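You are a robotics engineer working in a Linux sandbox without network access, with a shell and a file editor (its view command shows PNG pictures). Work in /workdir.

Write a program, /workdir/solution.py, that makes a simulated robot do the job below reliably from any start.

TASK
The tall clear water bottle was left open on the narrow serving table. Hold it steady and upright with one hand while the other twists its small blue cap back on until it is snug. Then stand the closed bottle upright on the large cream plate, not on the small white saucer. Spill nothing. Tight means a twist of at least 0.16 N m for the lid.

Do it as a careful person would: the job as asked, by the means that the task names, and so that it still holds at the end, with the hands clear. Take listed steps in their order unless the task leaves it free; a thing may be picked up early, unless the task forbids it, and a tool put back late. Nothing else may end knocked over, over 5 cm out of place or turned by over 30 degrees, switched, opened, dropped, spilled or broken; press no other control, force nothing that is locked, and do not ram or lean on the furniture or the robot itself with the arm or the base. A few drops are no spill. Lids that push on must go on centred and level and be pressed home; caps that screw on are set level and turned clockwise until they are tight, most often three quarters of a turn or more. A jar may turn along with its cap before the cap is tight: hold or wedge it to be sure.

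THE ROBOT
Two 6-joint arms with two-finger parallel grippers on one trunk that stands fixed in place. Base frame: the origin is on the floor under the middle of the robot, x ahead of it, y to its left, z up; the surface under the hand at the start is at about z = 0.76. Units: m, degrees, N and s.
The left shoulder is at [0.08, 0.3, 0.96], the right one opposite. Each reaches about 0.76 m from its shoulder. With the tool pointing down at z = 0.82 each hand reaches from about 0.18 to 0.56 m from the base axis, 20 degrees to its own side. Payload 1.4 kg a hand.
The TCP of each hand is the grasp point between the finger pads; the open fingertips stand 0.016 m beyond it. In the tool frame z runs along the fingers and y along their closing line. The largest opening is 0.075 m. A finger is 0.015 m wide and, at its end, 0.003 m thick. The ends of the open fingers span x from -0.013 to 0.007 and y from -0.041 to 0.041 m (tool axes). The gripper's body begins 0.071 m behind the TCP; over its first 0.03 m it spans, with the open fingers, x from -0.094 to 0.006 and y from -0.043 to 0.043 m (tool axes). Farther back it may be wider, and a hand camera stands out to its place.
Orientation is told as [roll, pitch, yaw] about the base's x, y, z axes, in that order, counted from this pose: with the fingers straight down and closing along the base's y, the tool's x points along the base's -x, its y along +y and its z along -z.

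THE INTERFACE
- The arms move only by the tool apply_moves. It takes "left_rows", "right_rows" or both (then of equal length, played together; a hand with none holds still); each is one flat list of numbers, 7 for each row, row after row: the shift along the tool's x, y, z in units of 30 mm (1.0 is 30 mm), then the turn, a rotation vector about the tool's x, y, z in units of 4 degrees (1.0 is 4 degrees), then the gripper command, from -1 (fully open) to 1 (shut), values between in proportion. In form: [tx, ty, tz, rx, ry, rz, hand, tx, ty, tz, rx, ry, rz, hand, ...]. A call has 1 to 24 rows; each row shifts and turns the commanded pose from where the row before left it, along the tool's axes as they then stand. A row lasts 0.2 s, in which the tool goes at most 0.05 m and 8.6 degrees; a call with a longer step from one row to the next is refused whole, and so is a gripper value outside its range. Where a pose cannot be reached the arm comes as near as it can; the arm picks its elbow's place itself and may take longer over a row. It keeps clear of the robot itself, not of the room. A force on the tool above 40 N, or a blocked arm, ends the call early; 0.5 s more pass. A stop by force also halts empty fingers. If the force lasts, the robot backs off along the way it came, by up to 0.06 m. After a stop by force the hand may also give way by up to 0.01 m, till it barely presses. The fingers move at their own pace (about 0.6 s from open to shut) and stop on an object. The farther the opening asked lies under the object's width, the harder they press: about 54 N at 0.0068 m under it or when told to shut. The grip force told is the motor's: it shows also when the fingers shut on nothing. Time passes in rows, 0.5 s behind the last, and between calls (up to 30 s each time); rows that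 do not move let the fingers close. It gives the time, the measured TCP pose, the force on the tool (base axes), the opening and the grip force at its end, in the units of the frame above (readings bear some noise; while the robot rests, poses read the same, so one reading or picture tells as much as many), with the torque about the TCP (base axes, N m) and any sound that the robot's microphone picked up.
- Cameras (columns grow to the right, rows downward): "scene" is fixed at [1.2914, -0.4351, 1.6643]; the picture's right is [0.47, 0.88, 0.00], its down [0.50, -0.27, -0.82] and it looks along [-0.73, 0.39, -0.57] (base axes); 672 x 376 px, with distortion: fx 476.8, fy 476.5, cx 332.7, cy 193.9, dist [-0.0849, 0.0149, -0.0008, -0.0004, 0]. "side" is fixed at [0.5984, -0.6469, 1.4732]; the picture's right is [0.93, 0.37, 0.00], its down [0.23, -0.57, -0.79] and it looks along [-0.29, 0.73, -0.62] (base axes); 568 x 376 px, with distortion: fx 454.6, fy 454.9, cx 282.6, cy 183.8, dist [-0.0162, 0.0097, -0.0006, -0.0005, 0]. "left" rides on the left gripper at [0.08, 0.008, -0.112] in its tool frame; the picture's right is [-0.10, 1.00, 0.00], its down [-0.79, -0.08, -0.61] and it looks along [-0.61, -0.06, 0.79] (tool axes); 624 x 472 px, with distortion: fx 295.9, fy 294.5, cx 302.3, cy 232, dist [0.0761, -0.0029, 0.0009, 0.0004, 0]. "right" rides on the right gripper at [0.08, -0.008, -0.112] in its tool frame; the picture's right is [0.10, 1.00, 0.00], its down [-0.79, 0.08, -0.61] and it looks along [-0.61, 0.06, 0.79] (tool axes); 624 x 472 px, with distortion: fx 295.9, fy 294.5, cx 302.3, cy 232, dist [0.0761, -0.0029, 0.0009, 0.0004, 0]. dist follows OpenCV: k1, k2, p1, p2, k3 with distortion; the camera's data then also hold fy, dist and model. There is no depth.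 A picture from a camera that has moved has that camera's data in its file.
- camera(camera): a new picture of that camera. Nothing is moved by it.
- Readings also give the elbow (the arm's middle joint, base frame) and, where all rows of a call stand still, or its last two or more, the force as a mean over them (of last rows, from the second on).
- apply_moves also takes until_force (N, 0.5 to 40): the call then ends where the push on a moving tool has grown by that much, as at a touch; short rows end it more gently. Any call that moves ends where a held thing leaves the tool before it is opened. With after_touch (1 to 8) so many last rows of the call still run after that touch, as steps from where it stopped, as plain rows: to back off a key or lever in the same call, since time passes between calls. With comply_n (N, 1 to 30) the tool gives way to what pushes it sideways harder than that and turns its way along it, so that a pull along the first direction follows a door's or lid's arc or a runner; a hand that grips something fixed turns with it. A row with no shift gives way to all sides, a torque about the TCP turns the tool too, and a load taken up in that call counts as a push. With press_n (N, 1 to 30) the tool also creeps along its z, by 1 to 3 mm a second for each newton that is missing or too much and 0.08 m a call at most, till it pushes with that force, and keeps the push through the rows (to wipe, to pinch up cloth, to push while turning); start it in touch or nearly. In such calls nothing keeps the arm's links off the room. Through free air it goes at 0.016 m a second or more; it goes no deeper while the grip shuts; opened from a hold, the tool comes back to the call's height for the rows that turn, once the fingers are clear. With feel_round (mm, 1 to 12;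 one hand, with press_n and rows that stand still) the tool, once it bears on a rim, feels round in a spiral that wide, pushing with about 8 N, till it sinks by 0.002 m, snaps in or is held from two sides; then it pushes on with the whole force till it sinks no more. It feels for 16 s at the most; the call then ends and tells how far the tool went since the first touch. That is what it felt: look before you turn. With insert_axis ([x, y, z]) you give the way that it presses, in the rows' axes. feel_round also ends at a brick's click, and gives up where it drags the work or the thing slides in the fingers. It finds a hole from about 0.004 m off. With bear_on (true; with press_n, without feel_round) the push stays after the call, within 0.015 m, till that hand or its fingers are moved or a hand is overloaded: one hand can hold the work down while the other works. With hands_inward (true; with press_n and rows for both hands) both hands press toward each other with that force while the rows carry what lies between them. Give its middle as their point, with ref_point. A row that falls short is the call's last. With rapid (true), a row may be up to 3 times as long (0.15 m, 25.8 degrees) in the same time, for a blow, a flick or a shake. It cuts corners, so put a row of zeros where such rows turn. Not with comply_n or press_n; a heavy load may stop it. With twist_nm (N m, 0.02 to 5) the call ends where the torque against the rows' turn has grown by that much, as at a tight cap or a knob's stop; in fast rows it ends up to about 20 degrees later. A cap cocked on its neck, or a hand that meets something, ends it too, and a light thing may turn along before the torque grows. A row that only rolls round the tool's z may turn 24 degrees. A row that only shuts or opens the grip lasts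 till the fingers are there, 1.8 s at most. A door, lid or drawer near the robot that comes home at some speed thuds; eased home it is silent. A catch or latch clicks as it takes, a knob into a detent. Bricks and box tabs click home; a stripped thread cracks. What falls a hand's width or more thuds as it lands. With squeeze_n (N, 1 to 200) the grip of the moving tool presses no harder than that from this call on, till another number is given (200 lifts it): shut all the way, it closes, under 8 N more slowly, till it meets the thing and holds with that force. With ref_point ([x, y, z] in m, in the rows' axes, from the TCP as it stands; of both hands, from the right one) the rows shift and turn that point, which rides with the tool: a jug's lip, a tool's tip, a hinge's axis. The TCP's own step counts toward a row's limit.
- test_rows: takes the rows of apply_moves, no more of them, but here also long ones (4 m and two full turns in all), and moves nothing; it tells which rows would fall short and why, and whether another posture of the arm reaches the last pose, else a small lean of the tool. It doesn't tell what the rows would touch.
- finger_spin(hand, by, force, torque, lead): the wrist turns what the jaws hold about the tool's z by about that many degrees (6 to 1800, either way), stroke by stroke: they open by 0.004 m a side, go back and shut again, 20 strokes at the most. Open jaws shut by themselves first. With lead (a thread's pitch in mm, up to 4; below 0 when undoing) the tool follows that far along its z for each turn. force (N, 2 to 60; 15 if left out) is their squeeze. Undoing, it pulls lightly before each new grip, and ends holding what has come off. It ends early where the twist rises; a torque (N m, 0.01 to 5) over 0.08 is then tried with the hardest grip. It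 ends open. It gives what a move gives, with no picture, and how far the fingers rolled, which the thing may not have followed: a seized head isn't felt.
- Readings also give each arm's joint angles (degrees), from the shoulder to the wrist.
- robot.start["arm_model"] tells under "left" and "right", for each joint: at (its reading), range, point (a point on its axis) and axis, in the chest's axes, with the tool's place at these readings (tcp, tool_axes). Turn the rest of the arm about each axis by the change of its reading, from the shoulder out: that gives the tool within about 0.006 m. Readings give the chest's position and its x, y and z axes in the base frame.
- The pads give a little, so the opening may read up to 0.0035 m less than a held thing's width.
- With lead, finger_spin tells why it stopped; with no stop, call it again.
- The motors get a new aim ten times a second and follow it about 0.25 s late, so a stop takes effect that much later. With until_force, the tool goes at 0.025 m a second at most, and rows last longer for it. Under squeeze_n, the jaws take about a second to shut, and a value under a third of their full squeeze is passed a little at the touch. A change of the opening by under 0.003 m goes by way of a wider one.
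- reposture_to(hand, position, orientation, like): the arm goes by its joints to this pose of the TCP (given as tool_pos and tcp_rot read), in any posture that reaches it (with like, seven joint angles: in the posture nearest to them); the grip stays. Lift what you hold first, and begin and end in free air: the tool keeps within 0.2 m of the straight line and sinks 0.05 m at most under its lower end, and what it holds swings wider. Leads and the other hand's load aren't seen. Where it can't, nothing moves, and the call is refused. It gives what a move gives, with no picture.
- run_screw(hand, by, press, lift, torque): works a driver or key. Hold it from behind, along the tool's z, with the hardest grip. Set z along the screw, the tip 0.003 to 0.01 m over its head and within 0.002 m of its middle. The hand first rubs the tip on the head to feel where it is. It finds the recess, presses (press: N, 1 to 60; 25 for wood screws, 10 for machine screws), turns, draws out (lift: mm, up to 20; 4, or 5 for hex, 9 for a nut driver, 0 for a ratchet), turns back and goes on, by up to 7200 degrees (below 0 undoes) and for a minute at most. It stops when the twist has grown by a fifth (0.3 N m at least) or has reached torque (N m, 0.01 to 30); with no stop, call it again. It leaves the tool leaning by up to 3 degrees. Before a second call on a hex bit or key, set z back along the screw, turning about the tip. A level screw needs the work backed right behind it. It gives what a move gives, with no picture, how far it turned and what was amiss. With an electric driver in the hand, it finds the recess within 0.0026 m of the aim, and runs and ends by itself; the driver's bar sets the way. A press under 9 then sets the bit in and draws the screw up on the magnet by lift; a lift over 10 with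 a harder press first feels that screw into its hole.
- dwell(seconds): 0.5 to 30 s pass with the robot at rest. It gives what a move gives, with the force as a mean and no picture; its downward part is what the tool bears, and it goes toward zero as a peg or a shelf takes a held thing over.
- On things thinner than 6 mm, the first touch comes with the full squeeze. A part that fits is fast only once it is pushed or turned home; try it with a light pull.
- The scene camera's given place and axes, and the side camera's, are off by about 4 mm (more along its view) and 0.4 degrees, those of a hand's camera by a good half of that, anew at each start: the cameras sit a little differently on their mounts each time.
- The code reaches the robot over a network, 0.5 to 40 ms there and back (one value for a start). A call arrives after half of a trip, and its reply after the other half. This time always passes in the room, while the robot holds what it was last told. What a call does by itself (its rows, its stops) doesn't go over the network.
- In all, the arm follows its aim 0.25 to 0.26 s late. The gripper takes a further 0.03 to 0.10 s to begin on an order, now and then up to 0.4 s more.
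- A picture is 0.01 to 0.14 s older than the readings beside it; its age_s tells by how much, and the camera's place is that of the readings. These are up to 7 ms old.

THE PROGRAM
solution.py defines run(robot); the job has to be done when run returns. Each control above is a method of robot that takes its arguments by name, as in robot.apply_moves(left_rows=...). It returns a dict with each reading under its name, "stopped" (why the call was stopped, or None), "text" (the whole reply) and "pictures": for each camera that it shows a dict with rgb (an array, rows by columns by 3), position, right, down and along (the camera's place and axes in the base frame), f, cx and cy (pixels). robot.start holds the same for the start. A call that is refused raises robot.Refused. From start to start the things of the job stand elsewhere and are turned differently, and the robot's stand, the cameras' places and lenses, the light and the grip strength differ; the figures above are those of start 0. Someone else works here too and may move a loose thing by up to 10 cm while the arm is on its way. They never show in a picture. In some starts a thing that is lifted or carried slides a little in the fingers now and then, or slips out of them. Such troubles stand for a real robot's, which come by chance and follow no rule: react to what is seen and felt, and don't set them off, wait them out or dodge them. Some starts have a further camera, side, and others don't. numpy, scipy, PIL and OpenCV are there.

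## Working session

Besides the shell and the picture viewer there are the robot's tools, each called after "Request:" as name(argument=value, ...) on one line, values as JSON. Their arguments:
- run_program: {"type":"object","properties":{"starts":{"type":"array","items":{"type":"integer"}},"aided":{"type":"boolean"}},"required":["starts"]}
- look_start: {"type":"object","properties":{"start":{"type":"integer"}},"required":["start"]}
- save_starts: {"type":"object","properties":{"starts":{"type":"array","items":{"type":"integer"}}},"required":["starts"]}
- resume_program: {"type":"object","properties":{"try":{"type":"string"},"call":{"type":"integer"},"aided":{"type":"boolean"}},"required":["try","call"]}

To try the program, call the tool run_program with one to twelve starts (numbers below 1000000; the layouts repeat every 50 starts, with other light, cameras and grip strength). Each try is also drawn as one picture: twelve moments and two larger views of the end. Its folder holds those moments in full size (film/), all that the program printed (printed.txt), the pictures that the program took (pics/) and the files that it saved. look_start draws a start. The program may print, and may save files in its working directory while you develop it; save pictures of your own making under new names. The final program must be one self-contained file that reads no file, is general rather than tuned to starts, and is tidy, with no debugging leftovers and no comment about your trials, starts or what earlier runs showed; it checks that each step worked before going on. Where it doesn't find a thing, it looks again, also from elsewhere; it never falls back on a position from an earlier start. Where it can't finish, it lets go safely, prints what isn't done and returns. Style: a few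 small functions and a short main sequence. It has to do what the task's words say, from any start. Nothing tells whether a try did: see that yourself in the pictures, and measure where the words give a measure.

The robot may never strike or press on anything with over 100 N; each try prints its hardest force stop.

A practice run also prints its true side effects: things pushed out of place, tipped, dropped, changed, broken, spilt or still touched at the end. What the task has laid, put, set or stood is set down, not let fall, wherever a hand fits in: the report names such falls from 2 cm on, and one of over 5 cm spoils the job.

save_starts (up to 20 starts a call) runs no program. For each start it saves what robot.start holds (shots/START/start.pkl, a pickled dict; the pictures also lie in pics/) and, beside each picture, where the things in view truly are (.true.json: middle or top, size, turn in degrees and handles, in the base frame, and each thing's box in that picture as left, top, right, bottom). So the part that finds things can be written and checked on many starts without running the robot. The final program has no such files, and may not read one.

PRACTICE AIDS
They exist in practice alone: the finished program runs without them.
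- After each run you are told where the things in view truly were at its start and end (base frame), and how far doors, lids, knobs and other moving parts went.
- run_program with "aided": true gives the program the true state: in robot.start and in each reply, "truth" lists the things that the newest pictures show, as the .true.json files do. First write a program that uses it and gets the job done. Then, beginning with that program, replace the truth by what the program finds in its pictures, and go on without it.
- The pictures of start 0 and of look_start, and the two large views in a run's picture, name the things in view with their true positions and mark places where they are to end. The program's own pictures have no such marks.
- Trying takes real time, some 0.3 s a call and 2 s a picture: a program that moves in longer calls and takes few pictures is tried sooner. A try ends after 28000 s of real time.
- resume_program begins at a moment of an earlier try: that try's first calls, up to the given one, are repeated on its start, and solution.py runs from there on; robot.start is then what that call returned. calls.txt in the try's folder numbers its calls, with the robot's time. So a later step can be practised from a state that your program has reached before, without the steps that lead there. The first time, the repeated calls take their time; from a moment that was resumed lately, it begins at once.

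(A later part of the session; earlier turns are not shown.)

Request:
run_program(starts=[150,151,152,153,154,155], aided=true)

```text
start 150: the program ran to its end; ended at 358 s after 263 calls; force stops 0; side effects: none; picture: runs/023_start150/film.png
truly, at the start (base frame, m): water bottle middle [0.449, -0.039, 0.866], turned -11.0 degrees; side plate middle [0.448, 0.275, 0.77], turned -150.0 degrees; lid middle [0.48, -0.221, 0.766], turned -90.0 degrees; cloth napkin middle [0.823, -0.251, 0.768]
truly, at the end (base frame, m): water bottle middle [0.446, 0.276, 0.873], turned 56.0 degrees; side plate middle [0.448, 0.275, 0.77], turned -150.0 degrees; lid middle [0.446, 0.276, 0.976], turned 83.0 degrees
Trouble: the bottle's neck is not where it should be
[132 p33] TROUBLE the bottle's neck is not where it should be B[477,-157,866]t0 C[469,-159,980]t2y-81
[141 p34] TEXT seat_cap ['heard: thud', 'stopped in row 9 (right hand): the held thing left the tool; the comma']
Trouble: stopped in row 9 (right hand): the held thing left the tool; the commanded pose is now the measured one
[141 p34] TROUBLE stopped in row 9 (right hand): the held thing left the tool; the commanded pose is now the measured one B[477,-157,866]t0 C[414,-329,766]t0y-102
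[213 p52] SEATED after 6 want [1.5,0.5] enc [1.5,0.2,-7.0] B[477,-157,867]t0 C[477,-157,973]t0y-81
[244 p57] stroke True 79.78 [np.float64(-0.07), np.float64(0.23), np.float64(0.49)] 30.5 B[477,-157,867]t1 C[478,-158,970]t1y9
[246 p57] turned 273.86
[251 p59] plate [-2,0] [29,-432] B[477,-157,867]t1 C[478,-158,970]t1y9
[254 p61] plate [-2,-1] [-1,1] B[447,276,873]t1 C[448,277,976]t1y83
[257 p62] end 0.85 [-2.300,5.000] B[446,276,873]t0 C[446,276,976]t0y83
[263 p64] time 358.0
Done.

start 151: the program ran to its end; ended at 198 s after 139 calls; force stops 0; side effects: none; picture: runs/023_start151/film.png
truly, at the start (base frame, m): water bottle middle [0.442, -0.275, 0.866], turned 6.0 degrees; side plate middle [0.414, 0.141, 0.77], turned 5.0 degrees; lid middle [0.438, -0.34, 0.766], turned -90.0 degrees
truly, at the end (base frame, m): water bottle middle [0.422, 0.146, 0.873], turned 68.0 degrees; side plate middle [0.414, 0.141, 0.77], turned 5.0 degrees; lid middle [0.422, 0.146, 0.976], turned 91.0 degrees
[94 p23] SEATED after 4 want [1.5,-0.5] enc [0.3,0.7,-5.8] B[415,-202,867]t0 C[414,-202,973]t1y-66
[120 p27] stroke True 56.94 [np.float64(-0.09), np.float64(0.25), np.float64(0.33)] 30.6 B[413,-204,867]t3 C[409,-202,971]t3y29
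[122 p27] turned 265.63
[127 p29] plate [-3,-2] [-1,-345] B[413,-204,867]t2 C[409,-202,971]t2y29
[130 p31] plate [-2,-0] [3,-1] B[417,140,874]t4 C[413,134,977]t4y89
[133 p32] end 0.85 [0.600,0.700] B[422,146,873]t0 C[422,146,976]t0y91
[139 p34] time 198.1
Done.

start 152: the program ran to its end; ended at 434 s after 304 calls; force stops 0; side effects: water bottle/cap on the floor; picture: runs/023_start152/film.png
truly, at the start (base frame, m): water bottle middle [0.504, -0.282, 0.866], turned 118.0 degrees; side plate middle [0.582, 0.335, 0.77], turned 47.0 degrees; lid middle [0.63, -0.293, 0.766], turned -90.0 degrees
truly, at the end (base frame, m): water bottle middle [0.523, -0.154, 0.866], turned 117.0 degrees; side plate middle [0.582, 0.335, 0.77], turned 47.0 degrees
Trouble: the bottle slipped in the hand
[97 p22] TROUBLE the bottle slipped in the hand B[517,-136,866]t0 C[361,-368,1012]t6y-111
Trouble: the cap did not go onto the neck
[216 p53] TROUBLE the cap did not go onto the neck B[522,-154,867]t0 C[518,-153,981]t7y-80
[220 p53] TEXT put_cap_on ['heard: thud', 'stopped in row 4 (right hand): the held thing left the tool; the comma']
Trouble: stopped in row 4 (right hand): the held thing left the tool; the commanded pose is now the measured one
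[220 p53] TROUBLE stopped in row 4 (right hand): the held thing left the tool; the commanded pose is now the measured one B[522,-154,867]t0 C[294,-385,1061]t13y-117
[221 p53] TEXT park ['heard: thud']
Trouble: not everything was found on the table
[235 p61] TROUBLE not everything was found on the table B[522,-154,866]t0 C[294,-385,1061]t13y-117
Trouble: not everything was found on the table
[250 p69] TROUBLE not everything was found on the table B[522,-154,866]t0 C[294,-385,1061]t13y-117
Trouble: not everything was found on the table
[265 p77] TROUBLE not everything was found on the table B[523,-154,866]t0 C[294,-385,1061]t13y-117
Trouble: not everything was found on the table
[280 p85] TROUBLE not everything was found on the table B[523,-154,866]t0 C[294,-385,1061]t13y-117
Trouble: not everything was found on the table
[295 p93] TROUBLE not everything was found on the table B[523,-154,866]t0 C[294,-385,1061]t13y-117
[304 p95] time 434.2
Not done: the bottle is not on the plate and its cap is not tight.

start 153: the program ran to its end; ended at 661 s after 474 calls; force stops 0; side effects: none; picture: runs/023_start153/film.png
truly, at the start (base frame, m): water bottle middle [0.526, -0.334, 0.866], turned -32.0 degrees; side plate middle [0.442, 0.163, 0.77], turned 81.0 degrees; lid middle [0.48, -0.46, 0.766], turned -90.0 degrees
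truly, at the end (base frame, m): water bottle middle [0.454, 0.171, 0.873], turned 54.0 degrees; side plate middle [0.442, 0.163, 0.77], turned 82.0 degrees; lid middle [0.454, 0.171, 0.976], turned 60.0 degrees
Trouble: the bottle slipped in the hand
[80 p19] TROUBLE the bottle slipped in the hand B[467,-197,866]t0 C[480,-460,766]t0y-90
Trouble: the bottle slipped in the hand
[122 p32] TROUBLE the bottle slipped in the hand B[455,-190,866]t0 C[480,-460,766]t0y-90
Trouble: the cap did not go onto the neck
[264 p67] TROUBLE the cap did not go onto the neck B[445,-179,866]t0 C[439,-180,980]t3y-57
Trouble: the bottle's neck is not where it should be
[283 p70] TROUBLE the bottle's neck is not where it should be B[445,-179,866]t0 C[428,-178,979]t4y-58
Trouble: the bottle's neck is not where it should be
[303 p73] TROUBLE the bottle's neck is not where it should be B[445,-179,867]t0 C[429,-178,979]t4y-59
[312 p74] TEXT seat_cap ['heard: thud', 'stopped in row 18 (right hand): the held thing left the tool; the comm']
Trouble: stopped in row 18 (right hand): the held thing left the tool; the commanded pose is now the measured one
[312 p74] TROUBLE stopped in row 18 (right hand): the held thing left the tool; the commanded pose is now the measured one B[445,-179,866]t0 C[405,-249,766]t0y-103
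[417 p99] SEATED after 13 want [2.5,0.0] enc [3.0,1.2,-6.7] B[447,-177,867]t1 C[447,-177,973]t1y-94
[418 p99] TEXT swing ['right hand out of reach, approached as f']
[455 p104] stroke True 76.22 [np.float64(-0.16), np.float64(0.2), np.float64(0.32), np.float64(0.28), np.float64(0.33)] 31.2 B[445,-179,867]t1 C[443,-180,970]t1y-2
[457 p104] turned 270.72
[462 p106] plate [-7,0] [3,-342] B[445,-179,867]t1 C[444,-180,970]t1y-2
[465 p108] plate [-7,1] [11,0] B[453,163,874]t4 C[452,156,977]t4y60
[468 p109] end 0.81 [-2.600,2.000] B[454,171,873]t0 C[454,171,976]t0y60
[474 p111] time 660.7
Done.

start 154: the program ran to its end; ended at 391 s after 277 calls; force stops 0; side effects: water bottle/cap on the floor; water bottle/cap was dropped, not set down; picture: runs/023_start154/film.png
truly, at the start (base frame, m): water bottle middle [0.545, -0.158, 0.866], turned -19.0 degrees; side plate middle [0.447, 0.268, 0.77], turned -80.0 degrees; lid middle [0.53, -0.246, 0.766], turned -90.0 degrees
truly, at the end (base frame, m): water bottle middle [0.52, -0.136, 0.866], turned -23.0 degrees; side plate middle [0.447, 0.268, 0.77], turned -80.0 degrees
[80 p18] TEXT seat_cap ['right hand out of reach, approached as f']
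Trouble: the bottle's neck is not where it should be
[81 p19] TROUBLE the bottle's neck is not where it should be B[531,-91,869]t15 C[546,-93,967]t6y-75
[90 p20] TEXT seat_cap ['right hand out of reach, approached as f']
[91 p20] TEXT seat_cap ['right hand out of reach, approached as f']
[92 p20] TEXT seat_cap ['the left forearm leant on something, up to 4 N']
[93 p20] TEXT seat_cap ['the left forearm leant on something, up to 5 N']
Trouble: the bottle's neck is not where it should be
[100 p22] TROUBLE the bottle's neck is not where it should be B[509,-117,869]t12 C[475,-45,998]t9y-67
[110 p23] TEXT seat_cap ['the left forearm leant on something, up to 7 N']
Trouble: the bottle's neck is not where it should be
[120 p25] TROUBLE the bottle's neck is not where it should be B[508,-118,869]t12 C[474,-49,997]t9y-67
Trouble: the bottle's neck is not where it should be
[141 p28] TROUBLE the bottle's neck is not where it should be B[507,-120,869]t11 C[474,-50,996]t9y-67
[169 p32] SEATED after 1 want [0.0,0.0] enc [0.9,1.1,-8.8] B[507,-120,869]t11 C[482,-113,983]t8y-68
[170 p32] TEXT swing ['right hand out of reach, approached as f']
[172 p32] TEXT stroke ['the left forearm leant on something, up to 5 N', 'heard: thud']
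[173 p32] TEXT regrip ['heard: thud']
Trouble: the cap was not gripped again
[186 p35] TROUBLE the cap was not gripped again B[507,-121,869]t11 C[430,-99,976]t13y-121
Trouble: the cap was not gripped again
[211 p39] TROUBLE the cap was not gripped again B[506,-122,869]t11 C[430,-99,976]t13y-121
Trouble: the cap was not gripped again
[238 p43] TROUBLE the cap was not gripped again B[506,-122,869]t11 C[430,-99,976]t13y-121
Trouble: the cap was not gripped again
[265 p47] TROUBLE the cap was not gripped again B[505,-123,869]t10 C[430,-99,976]t13y-121
[277 p49] time 390.9
Not done: the bottle is not on the plate and its cap is not tight.

start 155: the program ran to its end; ended at 204 s after 149 calls; force stops 0; side effects: none; picture: runs/023_start155/film.png
truly, at the start (base frame, m): water bottle middle [0.349, -0.174, 0.866], turned -25.0 degrees; side plate middle [0.471, 0.247, 0.77], turned -7.0 degrees; lid middle [0.409, -0.29, 0.766], turned -90.0 degrees
truly, at the end (base frame, m): water bottle middle [0.467, 0.243, 0.873], turned 55.0 degrees; side plate middle [0.471, 0.247, 0.77], turned -7.0 degrees; lid middle [0.467, 0.243, 0.976], turned 111.0 degrees
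[84 p21] SEATED after 2 want [0.0,0.5] enc [0.7,-0.3,-6.0] B[361,-135,867]t0 C[361,-135,973]t0y-62
[89 p21] TEXT swing ['right hand out of reach, approached as f']
[91 p22] TEXT regrip ['right hand out of reach, approached as f']
[92 p22] TEXT regrip ['right hand out of reach, approached as f']
[93 p22] TEXT regrip ['right hand out of reach, approached as f']
[94 p22] TEXT regrip ['right hand out of reach, approached as f']
[96 p23] TEXT regrip ['right hand out of reach, approached as f']
[97 p23] TEXT regrip ['right hand out of reach, approached as f']
[98 p23] TEXT regrip ['right hand out of reach, approached as f']
[99 p23] TEXT regrip ['right hand out of reach, approached as f']
[101 p24] TEXT regrip ['right hand out of reach, approached as f']
[102 p24] TEXT regrip ['right hand out of reach, approached as f']
[103 p24] TEXT regrip ['right hand out of reach, approached as f']
[104 p24] TEXT regrip ['right hand out of reach, approached as f']
[110 p24] TEXT swing ['right hand out of reach, approached as f']
[112 p25] TEXT regrip ['right hand out of reach, approached as f']
[113 p25] TEXT regrip ['right hand out of reach, approached as f']
[114 p25] TEXT regrip ['right hand out of reach, approached as f']
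[115 p25] TEXT regrip ['right hand out of reach, approached as f']
[117 p26] TEXT regrip ['right hand out of reach, approached as f']
[118 p26] TEXT regrip ['right hand out of reach, approached as f']
[119 p26] TEXT regrip ['right hand out of reach, approached as f']
[120 p26] TEXT regrip ['right hand out of reach, approached as f']
[122 p27] TEXT regrip ['right hand out of reach, approached as f']
[123 p27] TEXT regrip ['right hand out of reach, approached as f']
[124 p27] TEXT regrip ['right hand out of reach, approached as f']
[125 p27] TEXT regrip ['right hand out of reach, approached as f']
[130 p27] stroke True 69.81 [np.float64(-0.17), np.float64(0.22), np.float64(0.32), np.float64(0.33)] 30.8 B[361,-134,867]t1 C[361,-133,970]t1y33
[132 p27] turned 266.06
[137 p29] plate [-6,-2] [-110,-381] B[361,-134,867]t1 C[361,-133,970]t1y33
[140 p31] plate [-7,-1] [-4,-5] B[467,242,873]t1 C[467,241,976]t1y111
[143 p32] end 0.85 [-0.500,-0.700] B[467,243,873]t0 C[467,243,976]t0y111
[149 p34] time 203.9
Done.
```

```bash
cd /workdir/dev; cat p0_head.py p1_arm.py
```

```text
"""Screw the cap onto the open water bottle, then stand the bottle on the large plate."""
from functools import lru_cache

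import cv2
import numpy as np
from scipy.optimize import least_squares
from scipy.spatial.transform import Rotation

UP = np.array([0.0, 0.0, 1.0])
TOOL_DOWN = np.diag([-1.0, 1.0, -1.0])
TABLE = 0.76
JOINT_STIFFNESS = np.array([80, 80, 80, 10, 10, 10])


class Trouble(Exception):
    """A step that did not work."""


# ---------------------------------------------------------------- geometry

def unit(v):
    return v / (np.linalg.norm(v, axis=-1, keepdims=True) + 1e-12)


def turn(degrees):
    return Rotation.from_rotvec(np.radians(degrees)).as_matrix()


def angles(matrix):
    return np.degrees(Rotation.from_matrix(matrix).as_rotvec())


def facing(yaw, pitch):
    """Tool axes with the fingers heading along yaw and pointing pitch degrees below level."""
    return turn(yaw * UP) @ turn([0, pitch - 90, 0]) @ TOOL_DOWN


def yaw_of(rot):
    return float(np.degrees(np.arctan2(-rot[0, 1], rot[1, 1])))


def pitch_of(rot):
    return float(np.degrees(np.arctan2(-rot[2, 2], -rot[2, 0])))


def heading(yaw):
    return turn(yaw * UP)[:, 0]


def at_height(p, z):
    return np.array([p[0], p[1], z])


def apart(a, b):
    return float(np.hypot(a[0] - b[0], a[1] - b[1]))


# ---------------------------------------------------------------- moving

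class Arm:
    """One arm: keeps track of its commanded pose and commands only what its joints can reach."""

    def __init__(self, robot, name):
        self.robot, self.name, self.grip = robot, name, -1.0
        model, chest = robot.start["arm_model"][name], np.array(robot.start["chest position"])
        joints = [i for i, axis in enumerate(model["axis"]) if any(axis)]
        self.zero, limits, points, axes = (np.array(model[key], float)[joints] for key in ("at", "range", "point", "axis"))
        self.limits = np.array([limits[:, 0] + [3, 3, 20, 3, 3, 3], limits[:, 1] - 3])
        self.points, self.axes = points + chest, unit(axes)
        self.tcp_zero = model["tcp"] + chest
        self.rot_zero = Rotation.from_matrix(np.transpose(model["tool_axes"])).as_matrix()
        self.base = at_height(self.points[0], 0)
        self.read(robot.start)
        self.aim, self.aim_rot = self.goal, self.goal_rot = self.pos, self.rot

    def read(self, reply):
        self.pos = np.array(reply[self.name + "_tool_pos"])
        self.rot = Rotation.from_euler("xyz", reply[self.name + "_tcp_rot"], degrees=True).as_matrix() @ TOOL_DOWN
        self.gap = reply[self.name + "_finger_gap"]
        self.force, self.moment = np.array(reply[self.name + "_wrist_force"]), np.array(reply[self.name + "_moment"])

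    def bearing(self, p):
        return float(np.degrees(np.arctan2(p[1] - self.base[1], p[0] - self.base[0])))

    def polar(self, radius, yaw, z):
        return self.base + radius * heading(yaw) + z * UP

    def chain(self, joints):
        """Tool position, tool axes and Jacobian at these joint angles."""
        rot, shift, points, axes = np.eye(3), np.zeros(3), [], []
        for point, axis, step in zip(self.points, self.axes, turn(self.axes * (joints - self.zero)[:, None])):
            points.append(rot @ point + shift)
            axes.append(rot @ axis)
            rot, shift = rot @ step, shift + rot @ (point - step @ point)
        tcp = rot @ self.tcp_zero + shift
        return tcp, rot @ self.rot_zero, np.c_[np.cross(axes, tcp - np.array(points)), axes].T

    def posture(self, pos, rot):
        """The joint angles that come nearest to a pose, and by how much (m) they miss it."""
        weights = np.array([1, 1, 1, 0.3, 0.3, 0.3])

        def miss(joints):
            reached, reached_rot, _ = self.chain(joints)
            return weights * np.r_[reached - pos, np.radians(angles(reached_rot @ rot.T))]

        swing = self.zero[0] + self.axes[0, 2] * (self.bearing(pos) - self.bearing(self.tcp_zero))
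        fit = least_squares(miss, np.clip([swing, 35, 105, 0, 90, 0], *self.limits), bounds=self.limits, max_nfev=30,
                            jac=lambda joints: np.radians(weights[:, None] * self.chain(joints)[2]), gtol=1e-10)
        return fit.x, np.linalg.norm(fit.fun)

    def reaches(self, pos, rot, spare=4):
        joints, miss = self.posture(pos, rot)
        return miss < 0.001 and np.abs(self.limits - joints).min() > spare

    def play(self, poses, **options):
        """Command a list of poses, one a row. Returns why the robot stopped early, or None."""
        for first in range(0, len(poses), 24):
            rows, aim, aim_rot = [], self.aim, self.aim_rot
            for pos, rot in poses[first:first + 24]:
                pos, rot, _ = self.chain(self.posture(pos, rot)[0])
                rows += [*(aim_rot.T @ (pos - aim) / 0.03), *(angles(aim_rot.T @ rot) / 4), self.grip]
                aim, aim_rot = pos, rot
            reply = self.robot.apply_moves(**{self.name + "_rows": [float(v) for v in rows]}, **options)
            self.read(reply)
            if reply["stopped"] or "out of reach" in reply["text"]:
                self.aim, self.aim_rot = self.pos, self.rot
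                return reply["stopped"]
            self.aim, self.aim_rot = aim, aim_rot
        return None

    def arc(self, pos, rot, to_pos, to_rot):
        """The way between two poses round the arm's base: its length, its turn and the pose at a share of it."""
        begin, end = (np.array([apart(p, self.base), self.bearing(p), p[2]]) for p in (pos, to_pos))
        swing = end[1] - begin[1]
        twist = angles(rot.T @ turn(-swing * UP) @ to_rot)
        return (np.linalg.norm((end - begin) * [1, np.radians(max(begin[0], end[0])), 1]),
                np.linalg.norm(rot @ twist + swing * UP),
                lambda share: (self.polar(*(begin + share * (end - begin))), turn(share * swing * UP) @ rot @ turn(share * twist)))

    def glide(self, pos, rot, speed=0.15, **options):
        """Ease the commanded pose to a new one."""
        length, degrees, along = self.arc(self.aim, self.aim_rot, pos, rot)
        count = int(1 + 1.5 * max(length / speed / 0.2, degrees / 7))
        t = np.arange(1, count + 1) / count
        return self.play([along(share) for share in t * t * (3 - 2 * t)], **options)

    def braced(self, pos, rot, load):
        """The pose to command so that the soft joints hold a load (N) at this pose."""
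        jacobian = self.chain(self.posture(pos, rot)[0])[2]
        sag = jacobian @ (jacobian[2] * load / JOINT_STIFFNESS)
        return pos + sag[:3], turn(np.degrees(sag[3:])) @ rot

    def move(self, pos, rot=None, **options):
        self.goal, self.goal_rot = pos, self.goal_rot if rot is None else rot
        if stop := self.glide(self.goal, self.goal_rot, **options):
            raise Trouble(stop)

    def reach(self, pos, rot=None, **options):
        """Go to a pose in free air and work off what friction has left of the way."""
        self.move(pos, rot, **options)
        for _ in range(3):
            shift, twist = pos - self.pos, angles(self.goal_rot @ self.rot.T)
            if np.linalg.norm(shift) < 0.0012 and np.linalg.norm(twist) < 0.7:
                break
            self.glide(self.aim + 0.8 * shift, turn(0.7 * twist) @ self.aim_rot)

    def fingers(self, grip, **options):
        self.grip = grip
        self.play([(self.aim, self.aim_rot)], **options)

    def look(self):
        return View(self.robot.camera(camera=self.name)["pictures"][self.name])
```

```bash
cd /workdir/dev; cat p2_see.py
```

```text
# ---------------------------------------------------------------- seeing
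# A pose is (x, y, z, lean_x, lean_y): the foot of a round thing and the slant of its axis.
# Pixels and picture directions are complex numbers, column + 1j * row.

class View:
    """A picture, with the means to score how well the outlines of round things lie on its edges."""

    def __init__(self, picture, doubt=0.025):
        self.lens, self.doubt = picture, doubt
        self.origin = np.array(picture["position"], float)
        self.axes = np.array([picture[key] for key in ("right", "down", "along")], float)
        rgb = picture["rgb"].astype(np.float32)
        colour = np.log(rgb + 15)
        self.layers = {"light": colour.mean(2), "blue": colour[..., 2] - colour[..., 0], "tint": (rgb[..., 2] - rgb[..., 0]) / 100}

    def table_poses(self):
        """Upright poses on the table within the arms' range, about three pixels apart."""
        lens = self.lens
        rows, columns = np.mgrid[0:lens["rgb"].shape[0]:3, 0:lens["rgb"].shape[1]:3].reshape(2, -1)
        rays = np.c_[(columns - lens["cx"]) / lens["f"], (rows - lens["cy"]) / lens["fy"], np.ones(len(rows))] @ self.axes
        rays = rays[rays[:, 2] < -0.1]
        feet = self.origin + rays * (TABLE - self.origin[2]) / rays[:, 2:]
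        feet = feet[(feet[:, 0] > -0.1) & (np.hypot(feet[:, 0], abs(feet[:, 1]) - 0.3) < 0.85)][:30000]
        return np.c_[feet, np.zeros((len(feet), 2))]

    def lathe(self, poses, radius, height, angle):
        """Pixels of points on round things; angle 0 faces the camera and rising angles run anticlockwise."""
        foot, axis = poses[:, :3] - self.origin, axis_of(poses)
        side = unit(np.cross(foot, axis))
        frame = np.float32(np.stack([foot, axis, np.cross(side, axis), side]) @ self.axes.T).transpose(0, 2, 1)[..., None]
        radius, height, angle = np.float32(radius), np.float32(height), np.float32(np.radians(angle))
        x, y, depth = frame[0] + height * frame[1] + radius * np.cos(angle) * frame[2] + radius * np.sin(angle) * frame[3]
        x, y, lens = x / np.maximum(depth, 1e-3), y / np.maximum(depth, 1e-3), self.lens
        square = np.minimum(x * x + y * y, 2)
        bend = 1 + square * (float(lens["dist"][0]) + square * float(lens["dist"][1]))
        return x * bend * float(lens["f"]) + float(lens["cx"]) + 1j * (y * bend * float(lens["fy"]) + float(lens["cy"]))

    def flanks(self, poses, low, high, count=6):
        """Pixels of the two silhouette lines of a cone, given by (radius, height) at its ends."""
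        radius, height = np.linspace(low, high, count).T
        away = self.origin - poses[:, None, :3]
        taper = (high[0] - low[0]) / (high[1] - low[1])
        cosine = (radius + taper * (away[..., 2] - height)) / np.hypot(away[..., 0], away[..., 1])
        angle = np.degrees(np.arccos(np.clip(cosine, -0.9, 0.9)))
        return self.lathe(poses, radius, height, angle), self.lathe(poses, radius, height, -angle)[:, ::-1]

    def mean(self, pixels, layer):
        return sample(self.layers[layer], pixels).mean(1)

    @lru_cache(16)
    def edges(self, layer, blur, power, faint):
        image = cv2.GaussianBlur(self.layers[layer], (0, 0), 0.8)
        slope = (cv2.Sobel(image, -1, 1, 0) + 1j * cv2.Sobel(image, -1, 0, 1)) / 8
        field = (slope / np.hypot(abs(slope), faint)) ** power
        return cv2.GaussianBlur(np.dstack([field.real, field.imag]), (0, 0), blur)

    def match(self, curves, layer, blur, signed=True, faint=0.04):
        """-1..1 for each curve: how far the layer has an edge along it (if signed: rising to its left)."""
        power, step = 1 if signed else 2, np.diff(curves)
        field = sample(self.edges(layer, blur, power, faint), curves[:, 1:] - step / 2)
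        normal = (-1j * step / (abs(step) + 1e-9)) ** power
        return (field[..., 0] * normal.real + field[..., 1] * normal.imag).mean(1)


def sample(image, pixels):
    return cv2.remap(image, np.float32(pixels.real), np.float32(pixels.imag), cv2.INTER_LINEAR)


def axis_of(pose):
    return unit(np.concatenate([pose[..., 3:5], np.ones_like(pose[..., :1])], -1))


NEAR_ARC = np.linspace(-65, 65, 8)
BODY = [((0.0304, 0.01), (0.0304, 0.058)), ((0.0315, 0.062), (0.0315, 0.13)), ((0.029, 0.14), (0.014, 0.18))]


def bottle_outline(view, poses, blur):
    return np.mean([view.match(line, "light", blur, signed=False) for cone in BODY for line in view.flanks(poses, *cone)], 0)


def bottle_from_afar(view, poses, blur):
    """The bottle's outline, with a pale label that has a blue lower border."""
    low, high = (view.lathe(poses, 0.0315, height, NEAR_ARC) for height in (0.0625, 0.1085))
    sides = sum(view.match(line, "light", blur) for line in view.flanks(poses, (0.0315, 0.07), (0.0315, 0.108), 4))
    label = sides - view.match(high, "light", blur) + view.match(view.lathe(poses, 0.0315, 0.059, NEAR_ARC), "blue", blur)
    below, pale, above = (view.mean(view.lathe(poses, radius, height, NEAR_ARC[2:6]), "light")
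                          for radius, height in ((0.03, 0.035), (0.0315, 0.092), (0.022, 0.16)))
    return (0.6 * bottle_outline(view, poses, blur) + 0.1 * label) * np.clip(0.7 + 2 * (pale - np.minimum(below, above)), 0.7, 1)


def bottle_close(view, poses, blur):
    """The bottle's outline, with both edges of the blue borders of its label."""
    foot, band, line = (view.lathe(poses, 0.0315, height, NEAR_ARC) for height in (0.061, 0.064, 0.1075))
    label = view.match(foot, "blue", blur) + sum(
        sign * (view.match(arc, "light", blur) - view.match(arc, "blue", blur)) for sign, arc in ((1, band), (-1, line)))
    return 0.55 * bottle_outline(view, poses, blur) + 0.09 * label


def cap_lying(view, poses, blur):
    """A blue disc: the near half of its lower rim and the far half of its upper one."""
    angle = np.r_[np.linspace(-90, 90, 9), np.linspace(90, 270, 9), -90]
    outline = view.lathe(poses, CAP_RADIUS, np.r_[[0] * 9, [CAP_HEIGHT] * 9, 0], angle)
    inside = view.mean(view.lathe(poses, 0.008, 0.008, np.arange(0, 360, 60)), "blue")
    return view.match(outline, "blue", blur, faint=0.08) * np.clip(0.7 + inside, 0, 1)


def drum(view, poses, blur, radius, low, high):
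    """The near lower rim and the sides of a blue cylinder."""
    angle = np.r_[-115, -100, [-85] * 3, np.linspace(-85, 85, 13), [85] * 3, 100, 115]
    height = np.interp(range(len(angle)), [2, 5, 17, 20], [high, low, low, high])
    return view.match(view.lathe(poses, radius, height, angle), "tint", blur, faint=0.15)


def cap_held(view, poses, blur):
    return drum(view, poses, blur, 0.0154, 0, 0.012)


def neck_open(view, poses, blur):
    """The blue ring round the bottle's neck; the pose is that of the mouth above it."""
    inner = view.lathe(poses, 0.0139, -0.011, np.linspace(-100, 100, 17))
    return (drum(view, poses, blur, 0.016, -0.0145, -0.011) - view.match(inner, "tint", blur, faint=0.15)) / 2


def neck_capped(view, poses, blur):
    """The ring and the cap above it; the pose is that of the mouth."""
    return drum(view, poses, blur, 0.0157, -0.0145, 0.004)


def plate_lying(view, poses, blur):
    """A pale disc of the large plate's size."""
    return view.match(view.lathe(poses, 0.099, 0.02, np.linspace(0, 360, 33)), "light", blur, faint=0.08)


CAP_RADIUS, CAP_HEIGHT = 0.016, 0.013
CLUTTER = {bottle_from_afar: 0.48, cap_lying: 0.66, plate_lying: 0.6}


def fit(view, thing, guess, sideways, along, up=0.0, lean=0.0, count=2000):
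    """The best pose of a thing within the given distances (m) and lean (degrees) of a guess, and its score."""
    ahead = unit((guess[:3] - view.origin) * [1, 1, 0])
    across, lean = np.cross(UP, ahead), np.radians(lean)
    spread = np.zeros((5, 5))
    spread[:3, :3], spread[3:, 3:] = [sideways * across, along * ahead, up * UP], lean * np.eye(2)
    random = np.random.default_rng(0)
    poses = guess + random.uniform(-1, 1, (4 * count, 5)) @ spread
    for stage, blur in enumerate((3, 2, 2, 1, 1, 1, 0.5, 0.5, 0.5)):
        scores = thing(view, poses, blur)
        best = poses[np.argsort(-scores)[:max(count // 40 >> stage, 4)]]
        shape = np.r_[0.12 * 0.6 ** stage * spread, (best - best.mean(0)) / np.sqrt(4 * len(best))]
        poses = np.r_[best, random.permutation(np.resize(best, (count, 5))) + random.normal(size=(count, len(shape))) @ shape]
    return best[0], float(scores.max())


@lru_cache(48)
def sightings(view, thing, most=3):
    """The likeliest places of a thing on the table in one view, as (foot, score)."""
    poses, found = view.table_poses(), []
    scores = thing(view, poses, 2) if len(poses) else []
    while len(poses) and len(found) < most:
        peak = poses[np.argmax(scores)]
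        size = np.linalg.norm(peak[:3] - view.origin)
        pose, score = fit(view, thing, peak, 0.01 * size, 0.03 * size, 0.4 * view.doubt, 100 * view.doubt, count=200)
        found.append((pose[:3], score))
        others = np.linalg.norm(poses - peak, axis=1) > 0.05
        poses, scores = poses[others], scores[others]
    return found


def locate(views, thing, near=None):
    """The place on the table that the views agree on best for a thing, or None."""
    floor = CLUTTER[thing]
    seen = [(foot, (score - floor) ** 2, view) for view in views for foot, score in sightings(view, thing)
            if score > floor and (near is None or apart(foot, near) < 0.17)]
    groups = [[max(close, key=lambda sight: sight[1]) for view in views
               if (close := [sight for sight in seen if sight[2] is view and apart(sight[0], foot) < 0.06])]
              for foot, _, _ in seen]
    best = max(groups, key=lambda group: sum(vote for _, vote, _ in group), default=[])
    if sum(vote for _, vote, _ in best) < 0.03:
        return None
    weights = [vote / view.doubt ** 2 for _, vote, view in best]
    return at_height(np.average([foot for foot, _, _ in best], 0, weights), TABLE)


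def fixed_views(robot):
    return [View(robot.camera(camera=name)["pictures"][name], doubt=0.012)
            for name in ("scene", "side") if name in robot.start["pictures"]]
```

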